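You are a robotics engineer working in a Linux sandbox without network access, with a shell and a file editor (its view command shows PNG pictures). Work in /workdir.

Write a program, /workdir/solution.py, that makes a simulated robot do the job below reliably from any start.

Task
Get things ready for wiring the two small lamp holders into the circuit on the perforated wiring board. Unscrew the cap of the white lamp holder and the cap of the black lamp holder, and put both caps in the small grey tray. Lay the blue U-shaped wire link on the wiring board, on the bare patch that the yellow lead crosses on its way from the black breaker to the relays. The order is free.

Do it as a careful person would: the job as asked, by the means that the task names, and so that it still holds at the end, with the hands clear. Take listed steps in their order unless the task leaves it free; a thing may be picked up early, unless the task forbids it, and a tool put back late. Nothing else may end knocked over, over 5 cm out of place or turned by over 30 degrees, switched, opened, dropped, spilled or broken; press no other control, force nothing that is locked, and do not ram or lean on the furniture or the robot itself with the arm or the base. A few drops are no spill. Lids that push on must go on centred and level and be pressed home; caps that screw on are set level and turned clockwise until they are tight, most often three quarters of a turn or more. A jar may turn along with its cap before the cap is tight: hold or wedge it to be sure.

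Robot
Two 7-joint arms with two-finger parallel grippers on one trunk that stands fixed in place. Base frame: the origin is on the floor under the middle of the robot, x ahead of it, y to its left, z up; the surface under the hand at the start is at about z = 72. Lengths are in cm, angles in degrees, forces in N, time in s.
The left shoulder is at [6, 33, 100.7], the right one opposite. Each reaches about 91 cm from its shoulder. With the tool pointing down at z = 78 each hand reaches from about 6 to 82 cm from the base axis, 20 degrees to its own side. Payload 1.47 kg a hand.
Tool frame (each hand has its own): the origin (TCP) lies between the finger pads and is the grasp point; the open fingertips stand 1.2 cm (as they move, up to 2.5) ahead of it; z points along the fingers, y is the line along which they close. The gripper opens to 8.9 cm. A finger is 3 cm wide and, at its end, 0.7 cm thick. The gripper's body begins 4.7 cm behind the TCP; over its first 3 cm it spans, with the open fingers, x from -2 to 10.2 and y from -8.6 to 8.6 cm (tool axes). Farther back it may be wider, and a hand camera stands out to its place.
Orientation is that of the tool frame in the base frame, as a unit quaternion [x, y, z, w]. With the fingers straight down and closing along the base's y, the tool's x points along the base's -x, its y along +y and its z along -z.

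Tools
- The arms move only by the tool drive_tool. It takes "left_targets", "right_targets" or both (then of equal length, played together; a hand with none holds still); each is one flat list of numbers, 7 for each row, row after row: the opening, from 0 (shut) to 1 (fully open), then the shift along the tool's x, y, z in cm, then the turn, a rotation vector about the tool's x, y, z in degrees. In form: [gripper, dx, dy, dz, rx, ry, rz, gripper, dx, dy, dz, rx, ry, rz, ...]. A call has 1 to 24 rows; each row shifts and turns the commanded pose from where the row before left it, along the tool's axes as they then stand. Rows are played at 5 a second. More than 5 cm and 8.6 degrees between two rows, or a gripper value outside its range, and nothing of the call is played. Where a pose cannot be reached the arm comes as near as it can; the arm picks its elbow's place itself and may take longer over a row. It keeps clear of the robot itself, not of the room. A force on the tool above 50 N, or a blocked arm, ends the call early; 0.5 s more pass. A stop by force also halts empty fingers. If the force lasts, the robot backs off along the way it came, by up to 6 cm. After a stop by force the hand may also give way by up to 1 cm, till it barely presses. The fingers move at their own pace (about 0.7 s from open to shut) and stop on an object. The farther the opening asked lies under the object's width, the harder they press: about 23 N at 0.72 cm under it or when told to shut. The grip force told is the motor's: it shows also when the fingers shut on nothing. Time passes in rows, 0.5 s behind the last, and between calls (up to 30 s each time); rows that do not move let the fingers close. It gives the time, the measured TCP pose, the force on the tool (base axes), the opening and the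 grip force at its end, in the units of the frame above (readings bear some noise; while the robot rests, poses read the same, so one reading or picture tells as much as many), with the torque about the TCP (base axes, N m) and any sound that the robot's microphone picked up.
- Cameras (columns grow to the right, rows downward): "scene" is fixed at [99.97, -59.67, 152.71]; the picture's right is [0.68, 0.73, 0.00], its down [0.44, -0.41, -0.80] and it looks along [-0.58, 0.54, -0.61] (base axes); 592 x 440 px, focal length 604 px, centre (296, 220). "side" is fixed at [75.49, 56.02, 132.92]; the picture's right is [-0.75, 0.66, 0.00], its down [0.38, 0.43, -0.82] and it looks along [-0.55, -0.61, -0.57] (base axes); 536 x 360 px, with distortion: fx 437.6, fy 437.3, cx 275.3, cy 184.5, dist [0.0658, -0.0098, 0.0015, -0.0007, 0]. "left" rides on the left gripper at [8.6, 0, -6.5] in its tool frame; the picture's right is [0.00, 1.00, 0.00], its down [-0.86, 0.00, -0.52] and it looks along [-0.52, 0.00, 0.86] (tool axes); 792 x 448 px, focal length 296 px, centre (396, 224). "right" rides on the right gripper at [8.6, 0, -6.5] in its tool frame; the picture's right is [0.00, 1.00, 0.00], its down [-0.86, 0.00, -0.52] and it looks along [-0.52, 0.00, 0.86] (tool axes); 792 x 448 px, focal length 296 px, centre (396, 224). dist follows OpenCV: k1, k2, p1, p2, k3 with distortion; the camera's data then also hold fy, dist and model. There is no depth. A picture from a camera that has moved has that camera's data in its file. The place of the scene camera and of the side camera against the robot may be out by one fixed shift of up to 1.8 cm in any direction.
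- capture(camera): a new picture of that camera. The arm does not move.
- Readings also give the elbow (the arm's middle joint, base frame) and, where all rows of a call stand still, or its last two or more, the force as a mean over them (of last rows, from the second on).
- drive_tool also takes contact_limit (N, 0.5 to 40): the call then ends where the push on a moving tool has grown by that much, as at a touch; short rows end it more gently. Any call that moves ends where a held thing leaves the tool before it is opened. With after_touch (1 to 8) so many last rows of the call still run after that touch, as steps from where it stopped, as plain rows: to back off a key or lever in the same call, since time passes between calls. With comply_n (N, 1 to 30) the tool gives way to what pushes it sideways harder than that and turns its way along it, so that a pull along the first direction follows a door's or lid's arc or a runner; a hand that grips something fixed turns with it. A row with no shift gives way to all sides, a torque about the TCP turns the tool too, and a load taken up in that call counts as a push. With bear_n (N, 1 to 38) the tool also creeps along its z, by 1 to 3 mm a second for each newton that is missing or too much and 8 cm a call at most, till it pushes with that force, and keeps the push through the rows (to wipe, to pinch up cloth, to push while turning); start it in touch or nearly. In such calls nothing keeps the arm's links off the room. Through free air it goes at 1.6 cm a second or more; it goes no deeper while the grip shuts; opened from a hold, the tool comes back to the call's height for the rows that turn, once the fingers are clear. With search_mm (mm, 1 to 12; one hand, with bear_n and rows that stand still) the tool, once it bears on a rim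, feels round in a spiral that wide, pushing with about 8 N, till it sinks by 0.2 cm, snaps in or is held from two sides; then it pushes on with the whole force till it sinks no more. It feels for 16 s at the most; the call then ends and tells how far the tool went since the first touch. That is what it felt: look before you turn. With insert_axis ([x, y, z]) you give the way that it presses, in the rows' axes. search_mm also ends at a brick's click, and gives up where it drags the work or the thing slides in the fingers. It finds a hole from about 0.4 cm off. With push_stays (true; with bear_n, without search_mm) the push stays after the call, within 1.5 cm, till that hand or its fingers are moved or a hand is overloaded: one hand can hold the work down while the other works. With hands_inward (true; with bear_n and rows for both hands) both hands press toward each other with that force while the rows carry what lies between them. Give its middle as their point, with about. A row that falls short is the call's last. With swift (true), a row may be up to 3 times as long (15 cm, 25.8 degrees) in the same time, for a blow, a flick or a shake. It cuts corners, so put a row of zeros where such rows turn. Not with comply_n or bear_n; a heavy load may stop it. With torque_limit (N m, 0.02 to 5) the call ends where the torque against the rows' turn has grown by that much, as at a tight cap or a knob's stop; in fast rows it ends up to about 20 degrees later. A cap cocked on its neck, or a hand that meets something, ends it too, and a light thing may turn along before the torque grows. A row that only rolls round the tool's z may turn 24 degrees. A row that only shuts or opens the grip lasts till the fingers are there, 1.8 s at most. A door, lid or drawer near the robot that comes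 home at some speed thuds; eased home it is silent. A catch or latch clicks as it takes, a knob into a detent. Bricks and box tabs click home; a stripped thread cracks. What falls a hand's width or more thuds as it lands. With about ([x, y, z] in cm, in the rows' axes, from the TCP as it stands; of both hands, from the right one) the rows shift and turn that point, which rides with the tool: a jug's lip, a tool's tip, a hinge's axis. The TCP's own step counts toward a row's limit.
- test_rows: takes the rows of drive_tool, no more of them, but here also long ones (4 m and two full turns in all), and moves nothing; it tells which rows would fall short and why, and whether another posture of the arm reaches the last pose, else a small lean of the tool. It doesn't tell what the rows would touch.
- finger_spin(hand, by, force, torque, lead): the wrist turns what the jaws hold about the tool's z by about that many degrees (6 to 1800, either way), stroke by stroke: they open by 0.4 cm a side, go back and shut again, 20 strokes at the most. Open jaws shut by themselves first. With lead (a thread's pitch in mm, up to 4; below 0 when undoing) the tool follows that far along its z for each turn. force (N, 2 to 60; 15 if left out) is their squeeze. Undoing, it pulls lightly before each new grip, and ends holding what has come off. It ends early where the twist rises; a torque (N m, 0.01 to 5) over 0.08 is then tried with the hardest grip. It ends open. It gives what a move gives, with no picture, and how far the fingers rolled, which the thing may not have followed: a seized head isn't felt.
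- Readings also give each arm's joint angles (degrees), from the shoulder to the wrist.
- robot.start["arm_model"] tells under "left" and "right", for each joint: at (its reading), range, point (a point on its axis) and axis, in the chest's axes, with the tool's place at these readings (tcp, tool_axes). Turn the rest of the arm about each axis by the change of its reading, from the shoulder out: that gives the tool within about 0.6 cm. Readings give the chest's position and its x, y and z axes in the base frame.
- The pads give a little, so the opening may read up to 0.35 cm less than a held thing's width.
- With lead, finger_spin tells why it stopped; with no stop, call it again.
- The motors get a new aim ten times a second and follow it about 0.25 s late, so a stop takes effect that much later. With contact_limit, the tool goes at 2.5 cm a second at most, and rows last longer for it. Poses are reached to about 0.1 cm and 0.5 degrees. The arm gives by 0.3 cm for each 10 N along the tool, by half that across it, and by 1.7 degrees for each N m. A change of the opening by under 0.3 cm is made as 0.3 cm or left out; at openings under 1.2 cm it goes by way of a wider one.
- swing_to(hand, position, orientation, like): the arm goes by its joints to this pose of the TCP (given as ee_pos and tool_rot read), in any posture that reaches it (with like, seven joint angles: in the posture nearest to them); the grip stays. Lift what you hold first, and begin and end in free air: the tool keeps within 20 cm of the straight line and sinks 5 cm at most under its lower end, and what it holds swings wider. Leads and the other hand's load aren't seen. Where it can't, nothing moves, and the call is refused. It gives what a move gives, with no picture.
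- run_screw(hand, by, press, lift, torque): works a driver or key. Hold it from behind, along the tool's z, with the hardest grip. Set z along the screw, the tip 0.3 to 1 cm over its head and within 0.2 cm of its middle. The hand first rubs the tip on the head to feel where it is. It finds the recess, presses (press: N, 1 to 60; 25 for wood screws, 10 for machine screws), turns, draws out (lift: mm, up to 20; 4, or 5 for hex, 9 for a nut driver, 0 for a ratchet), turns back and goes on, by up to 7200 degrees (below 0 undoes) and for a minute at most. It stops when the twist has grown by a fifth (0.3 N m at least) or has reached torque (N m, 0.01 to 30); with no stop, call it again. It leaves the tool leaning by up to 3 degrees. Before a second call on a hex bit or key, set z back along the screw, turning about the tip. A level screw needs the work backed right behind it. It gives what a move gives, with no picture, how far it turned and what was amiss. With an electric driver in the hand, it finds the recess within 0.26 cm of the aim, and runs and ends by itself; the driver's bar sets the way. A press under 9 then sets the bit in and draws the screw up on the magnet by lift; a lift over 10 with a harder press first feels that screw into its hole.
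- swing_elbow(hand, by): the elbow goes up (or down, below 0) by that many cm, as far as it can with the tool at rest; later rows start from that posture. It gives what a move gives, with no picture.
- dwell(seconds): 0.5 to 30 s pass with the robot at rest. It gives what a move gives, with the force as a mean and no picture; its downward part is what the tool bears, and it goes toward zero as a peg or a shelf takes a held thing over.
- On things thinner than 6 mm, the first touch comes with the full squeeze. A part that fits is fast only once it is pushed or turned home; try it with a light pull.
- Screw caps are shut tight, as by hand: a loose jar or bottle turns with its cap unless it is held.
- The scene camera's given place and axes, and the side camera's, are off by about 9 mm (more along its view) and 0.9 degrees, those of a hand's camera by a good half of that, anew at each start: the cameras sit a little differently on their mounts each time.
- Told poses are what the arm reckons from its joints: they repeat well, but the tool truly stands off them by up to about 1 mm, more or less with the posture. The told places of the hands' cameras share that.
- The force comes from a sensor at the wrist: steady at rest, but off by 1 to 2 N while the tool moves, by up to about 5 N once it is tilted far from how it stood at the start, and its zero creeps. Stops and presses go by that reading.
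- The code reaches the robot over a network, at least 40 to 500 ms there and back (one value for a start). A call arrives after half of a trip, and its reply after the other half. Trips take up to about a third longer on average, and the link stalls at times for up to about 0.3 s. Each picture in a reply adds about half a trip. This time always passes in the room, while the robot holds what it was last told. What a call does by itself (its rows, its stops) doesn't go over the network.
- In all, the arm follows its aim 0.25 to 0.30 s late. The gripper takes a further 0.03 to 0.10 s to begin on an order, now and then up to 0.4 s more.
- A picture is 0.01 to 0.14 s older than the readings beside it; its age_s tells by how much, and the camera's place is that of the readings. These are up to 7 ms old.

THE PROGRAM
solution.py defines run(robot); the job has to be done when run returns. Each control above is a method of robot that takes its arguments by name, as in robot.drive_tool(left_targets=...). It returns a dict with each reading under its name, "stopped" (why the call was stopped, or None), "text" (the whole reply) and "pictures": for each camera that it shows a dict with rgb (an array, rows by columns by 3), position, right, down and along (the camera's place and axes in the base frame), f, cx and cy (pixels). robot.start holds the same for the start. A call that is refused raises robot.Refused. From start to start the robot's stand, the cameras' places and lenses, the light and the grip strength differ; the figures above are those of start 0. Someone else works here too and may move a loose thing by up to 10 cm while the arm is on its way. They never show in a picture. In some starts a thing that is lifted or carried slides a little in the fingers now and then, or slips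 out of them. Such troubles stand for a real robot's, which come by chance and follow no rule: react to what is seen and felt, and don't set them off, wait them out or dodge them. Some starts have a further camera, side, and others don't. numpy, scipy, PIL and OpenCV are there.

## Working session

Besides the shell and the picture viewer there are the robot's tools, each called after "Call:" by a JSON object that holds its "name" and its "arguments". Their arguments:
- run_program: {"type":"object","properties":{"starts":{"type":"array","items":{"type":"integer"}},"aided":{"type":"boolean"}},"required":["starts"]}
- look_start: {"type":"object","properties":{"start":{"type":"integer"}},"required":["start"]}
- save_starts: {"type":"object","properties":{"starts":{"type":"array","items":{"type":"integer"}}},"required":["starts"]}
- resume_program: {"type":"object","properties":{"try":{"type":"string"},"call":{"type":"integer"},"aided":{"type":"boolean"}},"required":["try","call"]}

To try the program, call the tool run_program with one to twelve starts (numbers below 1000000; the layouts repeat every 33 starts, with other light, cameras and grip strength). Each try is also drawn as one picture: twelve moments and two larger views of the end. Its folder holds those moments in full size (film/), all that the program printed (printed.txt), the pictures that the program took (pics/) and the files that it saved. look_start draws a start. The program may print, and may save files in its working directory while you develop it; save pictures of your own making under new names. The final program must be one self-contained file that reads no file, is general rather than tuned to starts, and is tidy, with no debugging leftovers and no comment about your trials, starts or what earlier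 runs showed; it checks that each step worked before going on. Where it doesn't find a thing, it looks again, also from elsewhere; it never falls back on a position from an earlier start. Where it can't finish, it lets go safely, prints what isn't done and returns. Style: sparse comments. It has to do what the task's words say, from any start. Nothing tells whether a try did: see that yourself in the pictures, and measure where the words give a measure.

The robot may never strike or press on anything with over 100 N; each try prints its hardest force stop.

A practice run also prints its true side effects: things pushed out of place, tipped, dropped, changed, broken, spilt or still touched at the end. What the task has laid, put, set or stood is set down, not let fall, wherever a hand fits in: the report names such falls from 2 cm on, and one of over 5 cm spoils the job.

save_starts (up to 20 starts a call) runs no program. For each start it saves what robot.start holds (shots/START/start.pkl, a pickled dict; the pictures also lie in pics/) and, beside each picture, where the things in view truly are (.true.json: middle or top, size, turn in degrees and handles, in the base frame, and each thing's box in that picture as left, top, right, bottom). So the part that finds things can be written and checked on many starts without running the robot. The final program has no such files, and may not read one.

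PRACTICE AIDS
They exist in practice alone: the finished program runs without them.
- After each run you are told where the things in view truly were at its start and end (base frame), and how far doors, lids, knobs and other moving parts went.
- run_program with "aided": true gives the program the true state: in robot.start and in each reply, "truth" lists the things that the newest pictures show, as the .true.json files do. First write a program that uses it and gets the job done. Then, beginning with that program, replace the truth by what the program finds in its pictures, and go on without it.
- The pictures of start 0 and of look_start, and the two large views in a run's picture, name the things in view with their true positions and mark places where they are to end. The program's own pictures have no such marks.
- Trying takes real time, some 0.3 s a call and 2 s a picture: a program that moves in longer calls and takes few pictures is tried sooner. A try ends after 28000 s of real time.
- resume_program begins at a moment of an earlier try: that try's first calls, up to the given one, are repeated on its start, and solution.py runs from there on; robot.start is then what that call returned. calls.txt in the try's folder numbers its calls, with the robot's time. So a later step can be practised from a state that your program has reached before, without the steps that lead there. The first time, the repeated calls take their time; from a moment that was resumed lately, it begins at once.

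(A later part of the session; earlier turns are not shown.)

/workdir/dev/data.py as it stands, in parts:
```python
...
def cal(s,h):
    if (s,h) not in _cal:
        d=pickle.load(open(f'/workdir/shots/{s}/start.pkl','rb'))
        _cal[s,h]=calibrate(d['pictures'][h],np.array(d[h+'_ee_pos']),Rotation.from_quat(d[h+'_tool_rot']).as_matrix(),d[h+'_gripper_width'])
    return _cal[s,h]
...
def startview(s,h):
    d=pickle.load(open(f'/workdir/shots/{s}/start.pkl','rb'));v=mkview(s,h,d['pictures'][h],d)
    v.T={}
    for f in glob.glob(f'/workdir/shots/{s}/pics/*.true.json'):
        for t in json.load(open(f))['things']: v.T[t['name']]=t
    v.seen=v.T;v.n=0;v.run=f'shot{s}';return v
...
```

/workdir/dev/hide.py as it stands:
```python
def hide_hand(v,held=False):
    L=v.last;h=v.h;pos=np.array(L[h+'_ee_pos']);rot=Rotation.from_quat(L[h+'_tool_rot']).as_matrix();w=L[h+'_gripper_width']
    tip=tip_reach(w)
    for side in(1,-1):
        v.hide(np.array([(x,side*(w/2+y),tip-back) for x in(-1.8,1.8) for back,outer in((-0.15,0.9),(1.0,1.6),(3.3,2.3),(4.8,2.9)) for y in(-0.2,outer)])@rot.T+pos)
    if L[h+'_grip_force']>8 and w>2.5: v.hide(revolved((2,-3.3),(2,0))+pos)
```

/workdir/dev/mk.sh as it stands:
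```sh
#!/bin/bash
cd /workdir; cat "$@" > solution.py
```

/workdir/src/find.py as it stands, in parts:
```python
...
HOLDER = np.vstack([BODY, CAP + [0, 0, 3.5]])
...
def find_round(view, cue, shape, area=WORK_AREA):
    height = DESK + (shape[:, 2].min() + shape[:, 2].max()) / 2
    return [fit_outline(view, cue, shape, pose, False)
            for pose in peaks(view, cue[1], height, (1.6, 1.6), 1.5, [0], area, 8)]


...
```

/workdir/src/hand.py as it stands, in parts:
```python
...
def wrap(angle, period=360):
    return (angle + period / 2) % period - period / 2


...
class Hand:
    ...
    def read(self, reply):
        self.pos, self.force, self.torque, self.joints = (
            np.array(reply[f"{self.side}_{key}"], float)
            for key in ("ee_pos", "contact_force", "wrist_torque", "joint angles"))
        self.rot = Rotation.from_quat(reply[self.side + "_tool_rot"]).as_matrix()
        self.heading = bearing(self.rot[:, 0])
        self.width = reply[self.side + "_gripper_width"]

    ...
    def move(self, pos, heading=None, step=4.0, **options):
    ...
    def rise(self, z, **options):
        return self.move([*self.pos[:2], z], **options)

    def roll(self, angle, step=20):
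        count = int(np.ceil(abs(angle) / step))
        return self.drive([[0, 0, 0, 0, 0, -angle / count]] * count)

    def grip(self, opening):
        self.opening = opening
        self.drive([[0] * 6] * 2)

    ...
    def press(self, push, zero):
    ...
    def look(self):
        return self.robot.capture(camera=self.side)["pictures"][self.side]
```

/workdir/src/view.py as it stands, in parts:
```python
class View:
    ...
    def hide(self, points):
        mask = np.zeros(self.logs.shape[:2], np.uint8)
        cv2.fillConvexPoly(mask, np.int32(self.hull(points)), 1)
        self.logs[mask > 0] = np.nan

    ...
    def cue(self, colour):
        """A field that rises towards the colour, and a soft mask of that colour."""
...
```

```bash
cd /workdir && grep -v '^  press' runs/010_start1/log.txt | cut -c1-190 | head -30; grep -v '^  press' runs/010_start4/log.txt | cut -c1-190 | head -22; cat runs/011_start4/printed.txt | cut -c1-200 | head -20
```

```text
black centre 11 body [45.1, -5.0, 73.7] -90.0 0 cap 76.8 0 rel 0.0 tcp [45.02 -5.01 78.57] F [-0.3  0.2  0. ] T 0.0 w 3.4 j7 -1.9
black shut 15 body [45.1, -5.0, 73.7] -90.0 0 cap 76.8 0 rel 0.0 tcp [45.02 -4.95 78.48] F [ 0.2 -0.2 -0.1] T 0.0 w 3.52 j7 -82.5
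black pressed 17 body [45.1, -5.0, 73.7] -90.0 0 cap 76.8 0 rel 0.0 tcp [45.   -4.94 78.46] F [-0.7 -0.1 17.8] T 0.02 w 3.52 j7 -82.2
black roll 18 body [45.1, -5.0, 73.7] -90.0 0 cap 76.8 0 rel 19.0 tcp [44.99 -4.94 78.47] F [-1.4  0.4 17.8] T -0.05 w 3.52 j7 -64.6
black roll 19 body [45.1, -5.0, 73.7] -90.0 0 cap 76.9 0 rel 39.0 tcp [44.98 -4.93 78.48] F [-1.5  0.2 17.9] T -0.02 w 3.52 j7 -46.7
black roll 20 body [45.1, -5.0, 73.7] -90.0 0 cap 76.9 0 rel 59.0 tcp [44.97 -4.93 78.47] F [-1.1  0.  17.5] T -0.02 w 3.52 j7 -28.7
black roll 23 body [45.1, -5.0, 73.7] -87.0 1 cap 77.0 1 rel -153.0 tcp [44.98 -4.99 78.58] F [-0.6 -0.3 11.1] T -0.01 w 3.52 j7 106.1
black unload 24 body [45.1, -5.0, 73.7] -87.0 1 cap 77.0 1 rel -153.0 tcp [44.96 -4.96 78.58] F [-0.1 -0.9  1.7] T 0.0 w 3.52 j7 106.2
black shut 28 body [45.1, -4.9, 73.7] -87.0 0 cap 77.0 0 rel -153.0 tcp [44.89 -4.98 78.61] F [0.  0.3 0. ] T 0.01 w 3.52 j7 -82.5
black pressed 30 body [45.1, -4.9, 73.7] -87.0 0 cap 77.0 0 rel -153.0 tcp [44.87 -4.94 78.59] F [ 0.9 -0.4  8.6] T 0.0 w 3.52 j7 -82.3
black roll 31 body [45.0, -4.9, 73.7] -89.0 1 cap 77.1 1 rel 59.0 tcp [44.96 -4.74 78.72] F [-0.1  2.8 11.1] T -0.01 w 3.52 j7 106.2
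black unload 32 body [44.8, -4.9, 73.8] -90.0 1 cap 77.1 1 rel 60.0 tcp [44.79 -4.75 78.74] F [0.2 0.5 0. ] T 0.01 w 3.52 j7 106.3
black shut 36 body [44.9, -5.0, 73.7] -90.0 1 cap 77.1 1 rel 59.0 tcp [45.05 -4.91 78.56] F [-0.1  0.2 -0.4] T 0.0 w 3.48 j7 -84.2
black pressed 41 body [44.9, -5.0, 73.7] -90.0 0 cap 77.1 0 rel 59.0 tcp [45.02 -4.85 78.53] F [ 0.5 -0.2  8.4] T 0.01 w 3.48 j7 -84.0
black roll 42 body [44.9, -5.0, 73.7] -88.0 0 cap 77.1 0 rel 127.0 tcp [44.85 -4.8  78.59] F [-2.9  0.7  9.6] T -0.01 w 3.48 j7 -21.4
black roll 43 body [45.1, -5.1, 73.7] -80.0 1 cap 77.2 1 rel -171.0 tcp [44.92 -4.98 78.61] F [ 0.1 -2.9  6.8] T -0.01 w 3.48 j7 42.0
black roll 44 body [45.3, -4.9, 73.8] -72.0 1 cap 77.2 1 rel -109.0 tcp [45.08 -5.   78.63] F [ 0.5 -2.5  7.9] T -0.03 w 3.48 j7 105.1
black unload 46 body [45.2, -4.8, 73.7] -73.0 1 cap 77.2 1 rel -108.0 tcp [44.99 -4.91 78.62] F [0.1 0.1 0.5] T 0.0 w 3.48 j7 105.5
black lift 48 body [45.2, -4.8, 73.7] -73.0 0 cap 78.1 1 rel -108.0 tcp [44.97 -4.84 79.56] F [-0.4  0.1 -0.5] T -0.01 w 3.48 j7 105.6
black aside 50 body [45.2, -4.8, 73.7] -73.0 0 cap 78.2 1 rel -171.0 tcp [43.55 -0.81 79.67] F [-0.4  0.2 -0.4] T 0.0 w 3.48 j7 45.1
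black over 52 body [45.2, -4.8, 73.7] -73.0 0 cap 78.1 1 rel -171.0 tcp [40.78  7.6  79.59] F [ 0.4 -0.4 -0.1] T 0.0 w 3.48 j7 37.9
STOP 55 stopped in row 7 (left hand): the force on the tool changed by as much as was asked; the commanded pose now lies on the row's line, as far along as the tool got
black down 55 body [45.2, -4.8, 73.7] -73.0 0 cap 74.1 1 rel -171.0 tcp [40.85  7.57 75.52] F [-0.9 -0.1 -0.2] T 0.0 w 3.48 j7 37.9
black released 57 body [45.2, -4.8, 73.7] -73.0 0 cap 73.9 6 rel -172.0 tcp [40.7   7.6  88.01] F [-0.5 -0.4 -0.5] T 0.0 w 4.72 j7 36.3
white centre 64 body [40.0, 20.0, 73.7] -90.0 0 cap 76.9 0 rel 0.0 tcp [40.01 20.06 78.57] F [0.  0.1 0.2] T 0.01 w 3.52 j7 -15.3
white shut 68 body [40.1, 20.0, 73.7] -90.0 0 cap 76.8 0 rel 0.0 tcp [40.01 19.99 78.49] F [0.  0.3 0.1] T 0.0 w 3.32 j7 -105.0
white pressed 72 body [40.0, 20.0, 73.7] -90.0 0 cap 76.8 0 rel 0.0 tcp [39.93 20.04 78.47] F [ 0.6  0.1 18. ] T 0.0 w 3.36 j7 -105.0
white roll 73 body [40.0, 20.0, 73.7] -90.0 0 cap 76.8 0 rel 20.0 tcp [39.94 20.03 78.47] F [ 0.   0.4 18.4] T -0.05 w 3.36 j7 -85.0
white roll 74 body [40.0, 20.0, 73.7] -90.0 0 cap 76.9 0 rel 40.0 tcp [39.93 20.03 78.48] F [ 0.3  0.7 18.6] T -0.01 w 3.36 j7 -64.7
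white roll 75 body [40.0, 20.0, 73.7] -90.0 0 cap 76.9 0 rel 60.0 tcp [39.93 20.03 78.49] F [-0.7  1.  21.6] T -0.02 w 3.36 j7 -44.8
black centre 11 body [44.9, -5.0, 73.7] -90.0 0 cap 76.9 0 rel 0.0 tcp [44.92 -4.97 78.58] F [ 0.1 -0.1 -0.3] T 0.0 w 3.52 j7 -33.5
black shut 15 body [44.9, -5.0, 73.7] -90.0 0 cap 76.8 0 rel 0.0 tcp [45.01 -4.97 78.52] F [ 0.2  0.1 -0.1] T -0.01 w 3.35 j7 -115.0
black pressed 16 body [44.9, -5.0, 73.7] -90.0 0 cap 76.8 0 rel 0.0 tcp [44.99 -4.97 78.5 ] F [-0.9  1.  19.1] T 0.01 w 3.35 j7 -114.7
black roll 17 body [44.9, -5.0, 73.7] -90.0 0 cap 76.8 0 rel 19.0 tcp [44.98 -4.93 78.5 ] F [-1.8  0.8 19.5] T -0.06 w 3.35 j7 -96.7
black roll 18 body [44.9, -5.0, 73.7] -90.0 0 cap 76.9 0 rel 40.0 tcp [44.96 -4.92 78.51] F [-2.9  3.1 20.1] T -0.03 w 3.35 j7 -78.8
black roll 19 body [44.9, -5.0, 73.7] -90.0 0 cap 76.9 0 rel 59.0 tcp [44.94 -4.91 78.52] F [-3.7  3.9 20.4] T -0.04 w 3.35 j7 -61.0
black roll 24 body [45.0, -5.0, 73.7] -87.0 1 cap 77.0 1 rel -153.0 tcp [44.96 -5.   78.64] F [-0.5 -0.9 11.9] T -0.01 w 3.35 j7 74.2
black unload 26 body [45.0, -5.0, 73.7] -87.0 1 cap 77.0 1 rel -153.0 tcp [44.95 -5.02 78.64] F [0.  0.3 0.5] T 0.0 w 3.35 j7 74.5
black shut 30 body [45.0, -5.0, 73.7] -87.0 0 cap 77.0 0 rel -154.0 tcp [45.07 -4.98 78.56] F [0.1 0.3 0.2] T 0.0 w 3.45 j7 -115.6
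black pressed 31 body [45.0, -5.0, 73.7] -87.0 0 cap 77.0 0 rel -154.0 tcp [45.06 -4.96 78.55] F [-0.4  0.6  9. ] T 0.0 w 3.45 j7 -115.5
black roll 32 body [45.1, -5.2, 73.7] -78.0 1 cap 77.1 1 rel 47.0 tcp [45.04 -5.15 78.7 ] F [-1.3 -2.5  9.8] T -0.01 w 3.45 j7 74.1
black unload 33 body [45.1, -5.1, 73.7] -78.0 1 cap 77.1 1 rel 48.0 tcp [45.01 -5.13 78.7 ] F [ 0.4 -1.3  1.9] T 0.01 w 3.45 j7 73.6
black shut 37 body [45.0, -5.1, 73.8] -78.0 2 cap 77.1 2 rel 48.0 tcp [44.99 -4.98 78.51] F [0.2 0.2 0.1] T 0.0 w 3.48 j7 -115.9
black pressed 38 body [45.0, -5.1, 73.8] -77.0 2 cap 77.1 2 rel 47.0 tcp [44.98 -4.97 78.51] F [-1.2  0.3  8.9] T 0.01 w 3.48 j7 -115.9
black roll 39 body [45.1, -5.0, 73.8] -74.0 2 cap 77.1 2 rel 114.0 tcp [45.   -5.01 78.55] F [ 0.3 -0.8  8.4] T -0.01 w 3.48 j7 -53.2
black roll 40 body [45.1, -5.0, 73.7] -70.0 1 cap 77.2 1 rel -180.0 tcp [45.11 -4.96 78.57] F [1.5 0.4 9.2] T 0.02 w 3.48 j7 9.9
black roll 41 body [45.0, -5.0, 73.7] -64.0 1 cap 77.2 1 rel -116.0 tcp [45.1  -5.01 78.57] F [ 0.1  0.5 10.9] T -0.02 w 3.48 j7 72.7
black unload 42 body [45.0, -5.0, 73.7] -64.0 0 cap 77.2 2 rel -116.0 tcp [45.01 -4.92 78.58] F [0.2 0.1 0.3] T 0.0 w 3.48 j7 73.0
black lift 44 body [45.0, -5.0, 73.7] -65.0 0 cap 78.2 2 rel -115.0 tcp [44.98 -4.95 79.61] F [ 0.   0.3 -0.1] T 0.0 w 3.48 j7 74.3
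black aside 46 body [45.0, -5.0, 73.7] -65.0 0 cap 78.2 2 rel -162.0 tcp [43.63 -0.72 79.56] F [-0.2  0.5 -0.2] T 0.01 w 3.48 j7 30.2
black over 48 body [45.0, -5.0, 73.7] -65.0 0 cap 78.2 2 rel -162.0 tcp [40.77  7.56 79.58] F [0.3 0.2 0.1] T 0.01 w 3.48 j7 28.3
STOP 51 stopped in row 8 (left hand): the force on the tool changed by as much as was asked; the commanded pose now lies on the row's line, as far along as the tool got
black set body [45.0, -5.0, 73.7] -90.0 1 rel 0.0 tcp [45.1  -4.95 80.2 ] F [ 0.2  0.1 -0.2] T -0.01 w 1.4 28.2
black 15 body [45.0, -4.9, 73.7] -90.0 0 rel 0.0 tcp [44.99 -4.87 80.16] F [ 0.4 -0.1 15.3] T -0.03 w 1.4 27.7
black 30 body [45.0, -4.9, 73.7] -90.0 0 rel 1.0 tcp [44.98 -4.85 79.91] F [ 0.3  0.1 29.1] T -0.06 w 1.4 27.6
black roll body [45.0, -4.9, 73.7] -89.0 0 rel 14.0 tcp [44.98 -4.85 79.92] F [ 0.8  0.1 28.9] T -0.08 w 1.4 27.6
black roll body [45.0, -4.9, 73.7] -89.0 0 rel 29.0 tcp [44.98 -4.84 79.91] F [ 0.8 -0.7 28.3] T -0.04 w 1.4 28.3
black roll body [45.0, -4.9, 73.7] -89.0 0 rel 44.0 tcp [44.95 -4.83 79.92] F [ 0.9 -0.3 28.8] T -0.04 w 1.4 27.9
black unload body [45.0, -4.9, 73.7] -89.0 0 rel 45.0 tcp [44.95 -4.78 79.93] F [ 0.8 -1.   2.3] T -0.01 w 1.4 27.8
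white set body [40.0, 20.0, 73.7] -90.0 0 rel 0.0 tcp [40.02 20.04 79.5 ] F [-0.3  0.2  0.3] T -0.01 w 2.2 0.3
white 15 body [40.0, 20.0, 73.7] -90.0 0 rel 0.0 tcp [39.94 20.09 79.38] F [ 0.2  0.8 14.1] T -0.01 w 2.31 2.0
white 30 body [40.0, 20.0, 73.7] -90.0 0 rel 0.0 tcp [39.9  20.12 79.32] F [-0.2  1.1 31.3] T -0.02 w 2.37 27.9
white roll body [40.0, 20.0, 73.7] -90.0 0 rel 15.0 tcp [39.89 20.11 79.33] F [-0.3  1.2 31.7] T -0.08 w 2.37 27.6
white roll body [40.0, 20.0, 73.7] -90.0 0 rel 30.0 tcp [39.88 20.1  79.34] F [-2.  -0.6 32.1] T -0.03 w 2.31 27.4
white roll body [40.0, 20.0, 73.7] -90.0 0 rel 45.0 tcp [39.88 20.09 79.35] F [-1.9 -0.8 32.1] T -0.03 w 2.31 27.1
white unload body [40.0, 20.0, 73.7] -89.0 0 rel 50.0 tcp [39.99 20.1  79.45] F [ 0.1 -0.1  1.9] T -0.01 w 2.24 1.8
```

```bash
cd /workdir && cat > dev/a3.py <<'E'

def run(robot):
    L,R=Hand(robot,'left'),Hand(robot,'right')
    T=robot.T
    C=lambda n:np.array(T[n].get('centre',T[n].get('top')))
    for name,h,other in (('black',R,L),('white',L,R)):
        other.move([30,38*other.sign,103],0)
        def st(tag):
            b,c=T[name+' lamp holder'],T[name+' holder cap']
            print(name,tag,'body',b['centre'],b['yaw'],b['tilt'],'cap',c['centre'][2],c['tilt'],'rel',wrap(c['yaw']-b['yaw']),'z',round(h.pos[2],2),'F',h.force-zero,'T',round(h.torque[2]-tz,3),'w',h.width,'j7',h.joints[6])
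        h.opening=6.5
        p=C(name+' lamp holder')
        h.move([*p[:2],88],0); h.look()
        h.move([*p[:2],82],0); h.look()
        h.move([*p[:2],78.55],step=2,contact_limit=5)
        zero,tz=h.force.copy(),h.torque[2]
        h.grip(0);h.grip(5.5); h.roll(-90);h.grip(0);h.grip(5.5)
        h.rise(80.2); h.opening=2.6
        for k in range(3):
            h.roll(-108-h.sign*h.joints[6])
            h.move([*p[:2],80.2+0.15*k])
            zero,tz=h.force.copy(),h.torque[2]
            h.grip(0)
            h.press(15,zero)
            if k==0:
                h.press(28,zero);h.roll(30,5);st('break')
            for j in range(3):
                h.press(22,zero)
                h.roll(70,10)
                if j==2 or k==2: st('roll')
            h.press(1,zero)
            if k:
                z=h.pos[2]; h.rise(z+0.7,step=0.4); st('lift'); h.look(); h.rise(z,step=0.4)
            h.grip(2.6)
        h.grip(6.5);h.rise(88);st('end')
E
dev/mk.sh src/hand.py dev/a3.py dev/spy.py
```

```text
(no output)
```

Call:
{"name": "run_program", "arguments": {"starts": [4,9], "aided": true}}

```text
start 4: the program ran to its end; ended at 283 s after 157 calls; force stops 0; side effects: none; picture: runs/012_start4/film.png
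truly, at the start (base frame, cm): blue wire link middle [32.3, -2.0, 72.1], turned 0.0 degrees; free corner of the practice board top [46.5, -25.0, 73.6], turned -90.0 degrees; white lamp holder middle [40.0, 20.0, 73.7], turned -90.0 degrees; black lamp holder middle [45.0, -5.0, 73.7], turned -90.0 degrees; first relay dial cover middle [49.3, -30.3, 81.4], turned to -0.0 degrees (shut 0.0, open 110.0); first relay current dial middle [49.5, -30.3, 81.1], turned to 0.0 degrees (shut 0.0, open 126.0); first relay test button middle [49.5, -31.7, 81.4], slid to -0.0 (shut 0.0, open 0.2); first relay reset button middle [48.9, -32.9, 81.2], slid to -0.0 (shut 0.0, open 0.2); feed lead relay end middle [47.0, -30.0, 79.6], turned -3.0 degrees; second relay dial cover middle [49.1, -35.0, 81.4], turned to -0.0 degrees (shut 0.0, open 110.0); second relay current dial middle [49.2, -35.1, 81.1], turned to 63.0 degrees (shut 0.0, open 126.0); second relay test button middle [49.3, -36.4, 81.4], slid to -0.0 (shut 0.0, open 0.2); yellow feed lead middle [42.0, -23.6, 77.0]; second relay reset button middle [48.7, -37.6, 81.2], slid to -0.0 (shut 0.0, open 0.2); first relay first lower screw middle [45.9, -29.9, 76.2], turned to 0.0 degrees (shut 0.0, open 540.0); breaker lever middle [38.1, -24.4, 76.9], turned to -22.0 degrees (shut -22.0, open 22.0)
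truly, at the end (base frame, cm): blue wire link middle [32.3, -2.0, 72.1], turned 0.0 degrees; free corner of the practice board top [46.5, -25.0, 73.6], turned -90.0 degrees; white lamp holder middle [40.1, 19.8, 73.7], turned -88.0 degrees; black lamp holder middle [45.0, -5.0, 73.7], turned -89.0 degrees; white holder cap middle [40.1, 19.8, 77.1], turned -150.0 degrees; narrow black wire link middle [38.0, 10.2, 72.5], turned 33.0 degrees; narrow yellow wire link middle [43.1, 10.1, 72.5], turned 56.0 degrees; white charging cable middle [50.1, 29.9, 74.9]; grey link tray middle [38.0, 8.0, 73.1], turned 0.0 degrees; narrow red wire link middle [32.9, 10.5, 72.5], turned 10.0 degrees; charging cable plug middle [50.8, 11.2, 72.3], turned -78.0 degrees; wide grey wire link middle [38.6, 4.8, 72.5], turned 102.0 degrees; wide orange wire link middle [43.9, 4.9, 72.5], turned 125.0 degrees; wide white wire link middle [33.4, 4.8, 72.5], turned 79.0 degrees; empty blister pack middle [60.2, 29.2, 72.5], turned -28.0 degrees; black holder cap middle [45.0, -5.0, 77.1], turned -168.0 degrees
truly, parts that move: first relay dial cover turns from 0 (shut) to 110 (open) degrees: -0 at the start, -0 to -0 on the way, -0 at the end; first relay current dial turns from 0 (shut) to 126 (open) degrees: 0 at the start, 0 to 0 on the way, 0 at the end; first relay test button slides from 0 (shut) to 2 (open) mm: -0 at the start, -0 to -0 on the way, -0 at the end; first relay reset button slides from 0 (shut) to 2 (open) mm: -0 at the start, -0 to -0 on the way, -0 at the end; second relay dial cover turns from 0 (shut) to 110 (open) degrees: -0 at the start, -0 to -0 on the way, -0 at the end; second relay current dial turns from 0 (shut) to 126 (open) degrees: 63 at the start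, 63 to 63 on the way, 63 at the end; second relay test button slides from 0 (shut) to 2 (open) mm: -0 at the start, -0 to -0 on the way, -0 at the end; second relay reset button slides from 0 (shut) to 2 (open) mm: -0 at the start, -0 to -0 on the way, -0 at the end
black break body [45.1, -5.0, 73.7] -90.0 0 cap 76.8 0 rel 24.0 z 79.94 F [ 0.4  0.6 25.4] T -0.03 w 1.44 j7 78.1
black roll body [45.1, -5.0, 73.7] -89.0 0 cap 77.0 0 rel -127.0 z 80.03 F [-0.7 -1.6 21.8] T -0.03 w 1.44 j7 -109.3
black roll body [45.1, -5.0, 73.7] -89.0 0 cap 77.1 0 rel 70.0 z 80.15 F [ 1.2 -0.5 20.2] T -0.02 w 1.36 j7 -102.1
MOVED call 45 black lamp holder [45.0, -5.1, 73.7]->[45.0, -5.1, 74.4] yaw -89.0->-89.0 tilt 1 L [29.96, 38.02, 102.84] R [45.0, -4.99, 80.78]
black lift body [45.0, -5.1, 74.4] -89.0 1 cap 77.7 1 rel 70.0 z 80.78 F [-0.1  0.1 -0.5] T 0.0 w 1.36 j7 -101.2
black roll body [45.0, -5.0, 73.7] -89.0 0 cap 77.1 0 rel 141.0 z 80.46 F [-0.8 -0.3 22.5] T -0.01 w 1.4 j7 23.1
black roll body [45.0, -5.0, 73.7] -89.0 0 cap 77.1 0 rel -149.0 z 80.46 F [ 0.4  0.  21.1] T -0.04 w 1.4 j7 -38.0
black roll body [45.0, -5.0, 73.7] -89.0 0 cap 77.1 0 rel -79.0 z 80.43 F [-0.1 -0.3 20.3] T -0.03 w 1.4 j7 -100.8
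black lift body [45.0, -5.0, 73.7] -89.0 0 cap 77.8 1 rel -79.0 z 81.12 F [-0.1  0.1  0. ] T -0.01 w 1.4 j7 -100.3
black end body [45.0, -5.0, 73.7] -89.0 0 cap 77.1 0 rel -79.0 z 88.03 F [-0.2 -0.1  0.2] T -0.02 w 6.47 j7 -94.0
white break body [40.0, 19.9, 73.7] -90.0 0 cap 76.8 0 rel 26.0 z 80.04 F [ 0.  -0.7 25.4] T -0.02 w 1.4 j7 -78.0
white roll body [40.0, 19.9, 73.7] -90.0 0 cap 77.0 0 rel -124.0 z 80.07 F [ 1.3 -0.1 21.7] T -0.01 w 1.36 j7 132.5
white roll body [40.1, 19.8, 73.7] -89.0 0 cap 77.1 0 rel 88.0 z 80.29 F [ 0.7 -3.5 21. ] T -0.03 w 1.44 j7 101.6
MOVED call 126 white lamp holder [40.1, 19.8, 73.7]->[40.0, 19.8, 74.4] yaw -89.0->-89.0 tilt 1 L [40.07, 19.73, 80.95] R [30.11, -37.98, 103.04]
white lift body [40.0, 19.8, 74.4] -89.0 1 cap 77.8 1 rel 89.0 z 80.95 F [-0.1  0.  -0.4] T 0.0 w 1.4 j7 101.3
white roll body [40.0, 19.8, 73.7] -88.0 0 cap 77.1 0 rel 158.0 z 80.39 F [-2.4  0.8 23. ] T -0.03 w 1.44 j7 -38.7
white roll body [40.0, 19.8, 73.7] -88.0 0 cap 77.1 0 rel -132.0 z 80.39 F [-0.9 -3.4 21.7] T -0.03 w 1.44 j7 31.5
white roll body [40.0, 19.8, 73.7] -87.0 0 cap 77.1 0 rel -63.0 z 80.36 F [ 2.6 -3.6 19.6] T -0.02 w 1.44 j7 101.8
white lift body [40.1, 19.8, 73.7] -88.0 0 cap 77.8 1 rel -62.0 z 81.0 F [ 0.2 -0.1 -0.2] T 0.0 w 1.44 j7 101.8
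white end body [40.1, 19.8, 73.7] -88.0 0 cap 77.1 0 rel -62.0 z 88.03 F [-0.2  0.   0.1] T 0.0 w 6.53 j7 100.2

start 9: the program ran to its end; ended at 256 s after 163 calls; force stops 0; side effects: none; picture: runs/012_start9/film.png
truly, at the start (base frame, cm): blue wire link middle [32.3, 8.0, 72.1], turned 0.0 degrees; free corner of the practice board top [46.5, -15.0, 73.6], turned -90.0 degrees; white lamp holder middle [40.0, 30.0, 73.7], turned -90.0 degrees; black lamp holder middle [45.0, 5.0, 73.7], turned -90.0 degrees; first relay dial cover middle [49.3, -20.3, 81.4], turned to -0.0 degrees (shut 0.0, open 110.0); first relay current dial middle [49.5, -20.3, 81.1], turned to 0.0 degrees (shut 0.0, open 126.0); first relay test button middle [49.5, -21.7, 81.4], slid to -0.0 (shut 0.0, open 0.2); feed lead relay end middle [47.0, -20.0, 79.6], turned -3.0 degrees; first relay reset button middle [48.9, -22.9, 81.2], slid to -0.0 (shut 0.0, open 0.2); second relay dial cover middle [49.1, -25.0, 81.4], turned to -0.0 degrees (shut 0.0, open 110.0); yellow feed lead middle [42.0, -13.6, 77.0]; second relay current dial middle [49.2, -25.1, 81.1], turned to 63.0 degrees (shut 0.0, open 126.0); second relay test button middle [49.3, -26.4, 81.4], slid to -0.0 (shut 0.0, open 0.2); breaker lever middle [38.1, -14.4, 76.9], turned to -22.0 degrees (shut -22.0, open 22.0); second relay reset button middle [48.7, -27.6, 81.2], slid to -0.0 (shut 0.0, open 0.2); breaker rear line screw middle [38.8, -11.8, 75.1], turned to 0.0 degrees (shut 0.0, open 540.0)
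truly, at the end (base frame, cm): blue wire link middle [32.3, 8.0, 72.1], turned 0.0 degrees; free corner of the practice board top [46.5, -15.0, 73.6], turned -90.0 degrees; white lamp holder middle [39.8, 29.9, 73.7], turned -88.0 degrees; black lamp holder middle [44.7, 4.6, 73.7], turned -91.0 degrees; white holder cap middle [39.8, 29.9, 77.1], turned -156.0 degrees; narrow black wire link middle [38.0, 20.2, 72.5], turned 33.0 degrees; narrow yellow wire link middle [43.1, 20.1, 72.5], turned 56.0 degrees; white charging cable middle [50.1, 39.9, 74.9]; grey link tray middle [38.0, 18.0, 73.1], turned 0.0 degrees; narrow red wire link middle [32.9, 20.5, 72.5], turned 10.0 degrees; charging cable plug middle [50.8, 21.2, 72.3], turned -78.0 degrees; wide grey wire link middle [38.6, 14.8, 72.5], turned 102.0 degrees; wide orange wire link middle [43.9, 14.9, 72.5], turned 125.0 degrees; wide white wire link middle [33.4, 14.8, 72.5], turned 79.0 degrees; empty blister pack middle [60.2, 39.2, 72.5], turned -28.0 degrees; left bench drawer middle [44.3, 37.7, 61.8], slid to 0.0 (shut 0.0, open 34.0)
truly, parts that move: first relay dial cover turns from 0 (shut) to 110 (open) degrees: -0 at the start, -0 to -0 on the way, -0 at the end; first relay current dial turns from 0 (shut) to 126 (open) degrees: 0 at the start, 0 to 0 on the way, 0 at the end; first relay test button slides from 0 (shut) to 2 (open) mm: -0 at the start, -0 to -0 on the way, -0 at the end; first relay reset button slides from 0 (shut) to 2 (open) mm: -0 at the start, -0 to -0 on the way, -0 at the end; second relay dial cover turns from 0 (shut) to 110 (open) degrees: -0 at the start, -0 to -0 on the way, -0 at the end; second relay current dial turns from 0 (shut) to 126 (open) degrees: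 63 at the start, 63 to 63 on the way, 63 at the end; second relay test button slides from 0 (shut) to 2 (open) mm: -0 at the start, -0 to -0 on the way, -0 at the end; breaker lever turns from -22 (shut) to 22 (open) degrees: -22 at the start, -22 to -22 on the way, -22 at the end
black break body [45.0, 4.9, 73.7] -90.0 0 cap 76.8 0 rel 30.0 z 80.07 F [-0.3 -0.3 26.7] T -0.02 w 1.44 j7 82.3
black roll body [45.0, 4.9, 73.7] -90.0 0 cap 77.0 0 rel -121.0 z 80.13 F [ 0.6  0.2 23. ] T -0.02 w 1.44 j7 -109.7
black roll body [44.9, 4.8, 73.7] -92.0 0 cap 77.1 0 rel 70.0 z 80.29 F [ 2.2  1.4 22.8] T -0.04 w 1.36 j7 -101.5
MOVED call 48 black lamp holder [44.8, 4.6, 73.8]->[44.9, 4.6, 74.5] yaw -92.0->-92.0 tilt 1 L [29.95, 37.97, 103.07] R [45.03, 4.61, 81.13]
black lift body [44.9, 4.6, 74.5] -92.0 1 cap 77.9 1 rel 70.0 z 81.13 F [ 0.1 -0.2 -0.5] T -0.01 w 1.36 j7 -102.6
MOVED call 50 black lamp holder [44.9, 4.6, 74.5]->[44.9, 4.6, 73.8] yaw -92.0->-92.0 tilt 1 L [29.95, 37.97, 103.07] R [45.03, 4.62, 80.45]
black roll body [44.9, 4.6, 73.7] -91.0 0 cap 77.1 0 rel 142.0 z 80.42 F [-3.3 -5.4 25.2] T -0.03 w 1.4 j7 26.9
black roll body [44.9, 4.6, 73.7] -91.0 0 cap 77.1 0 rel -148.0 z 80.38 F [ 1.2 -1.1 23.4] T -0.04 w 1.4 j7 -36.7
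black roll body [44.9, 4.7, 73.7] -89.0 0 cap 77.1 1 rel -80.0 z 80.41 F [ 4.5  2.3 20.5] T -0.05 w 1.4 j7 -100.5
black lift body [44.8, 4.6, 73.7] -91.0 0 cap 77.8 1 rel -78.0 z 81.05 F [ 0.1 -0.2 -0.4] T -0.01 w 1.4 j7 -101.9
black end body [44.7, 4.6, 73.7] -91.0 0 cap 77.1 0 rel -77.0 z 88.01 F [ 0.9 -0.4 -0.1] T 0.0 w 6.48 j7 -105.0
white break body [40.0, 30.0, 73.7] -90.0 0 cap 76.8 0 rel 19.0 z 79.85 F [ 1.9 -0.4 23. ] T -0.06 w 1.44 j7 -78.7
white roll body [40.0, 30.0, 73.7] -89.0 0 cap 77.0 0 rel -133.0 z 79.93 F [-0.7 -0.2 23.3] T -0.03 w 1.44 j7 129.3
white roll body [40.0, 30.0, 73.7] -89.0 0 cap 77.1 0 rel 78.0 z 80.4 F [-0.2 -2.3 21.6] T -0.03 w 1.4 j7 102.5
MOVED call 135 white lamp holder [40.1, 30.0, 73.7]->[40.1, 29.9, 74.4] yaw -89.0->-89.0 tilt 1 L [40.11, 29.9, 81.08] R [29.96, -37.92, 102.97]
white lift body [40.1, 29.9, 74.4] -89.0 1 cap 77.8 1 rel 79.0 z 81.08 F [ 0.7 -0.3 -0.5] T -0.01 w 1.4 j7 102.4
white roll body [39.9, 29.9, 73.7] -88.0 0 cap 77.1 0 rel 151.0 z 80.4 F [-2.3 -0.8 24.2] T -0.03 w 1.4 j7 -36.8
white roll body [39.9, 29.9, 73.7] -88.0 0 cap 77.1 0 rel -139.0 z 80.4 F [-0.4 -4.  20.5] T -0.04 w 1.4 j7 32.6
white roll body [39.9, 29.9, 73.7] -88.0 0 cap 77.1 0 rel -69.0 z 80.41 F [ 2.1 -0.9 19.5] T -0.03 w 1.4 j7 102.5
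white lift body [39.9, 29.9, 73.7] -88.0 0 cap 77.8 1 rel -68.0 z 81.01 F [0.  0.1 0. ] T 0.0 w 1.4 j7 101.0
white end body [39.8, 29.9, 73.7] -88.0 0 cap 77.1 0 rel -68.0 z 87.99 F [0.  0.2 0.3] T 0.0 w 6.48 j7 98.0
```

```bash
cd /workdir && cat > dev/v7.py <<'E'
import warnings;warnings.simplefilter('ignore')
SRC=['hand.py','view.py','find.py'];exec(open('/workdir/dev/data.py').read());exec(open('/workdir/dev/hide.py').read())
A=[]
for s in range(40):
    for h in('left','right'):
        v=startview(s,h);hide_hand(v);c=np.array(v.T['black lamp holder']['centre'])
        f=find_round(v,v.cue('black'),HOLDER);f=max(f,key=lambda f:f[0])
        q,sh,tu=cal(s,h)
        A.append([q,s,h=='left',f[0],*(f[1][:2]-c[:2]),*sh,*tu])
A=np.array(A);A=A[A[:,0].argsort()]
print(A[:10]);print(np.percentile(A[:,0],[10,50,90]));print(np.abs(A[:,4:6]).max(0),A[:,4:6].std(0),np.sort(A[:,3])[:5])
E
python dev/v7.py
```

```text
[[ 0.39 29.    0.    0.84  0.16  0.14  0.84 -0.29 -1.21 -0.12 -0.01  0.14]
 [ 0.61 32.    0.    0.87  0.13 -0.08 -0.11  0.02 -0.03 -0.11  0.01  0.03]
 [ 0.62 24.    0.    0.84  0.14  0.05 -0.27 -0.75 -0.29  0.05 -0.   -0.01]
 [ 0.63 20.    0.    0.85  0.49  0.01 -0.61  0.08  0.42 -0.03  0.01  0.02]
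 [ 0.66 22.    0.    0.8  -0.   -0.02  0.09  0.02 -0.1  -0.24  0.05  0.3 ]
 [ 0.67 18.    0.    0.9   0.1   0.27 -0.57 -0.51  0.68 -0.26  0.07  0.04]
 [ 0.67  8.    0.    0.87  0.16  0.12 -0.14 -0.25  0.22  0.42 -0.02 -0.23]
 [ 0.68 23.    0.    0.84  0.04 -0.04  0.16 -0.35  0.05 -0.24  0.13  0.32]
 [ 0.68 32.    1.    0.82 -0.21 -0.11 -0.15 -0.35  0.79 -0.42  0.08  0.11]
 [ 0.69 38.    0.    0.79 -0.09 -0.07  0.01 -0.04 -0.05  0.36  0.18 -0.27]]
[0.68 0.77 0.83]
[0.64 0.47] [0.18 0.15] [0.15 0.67 0.73 0.73 0.74]
```

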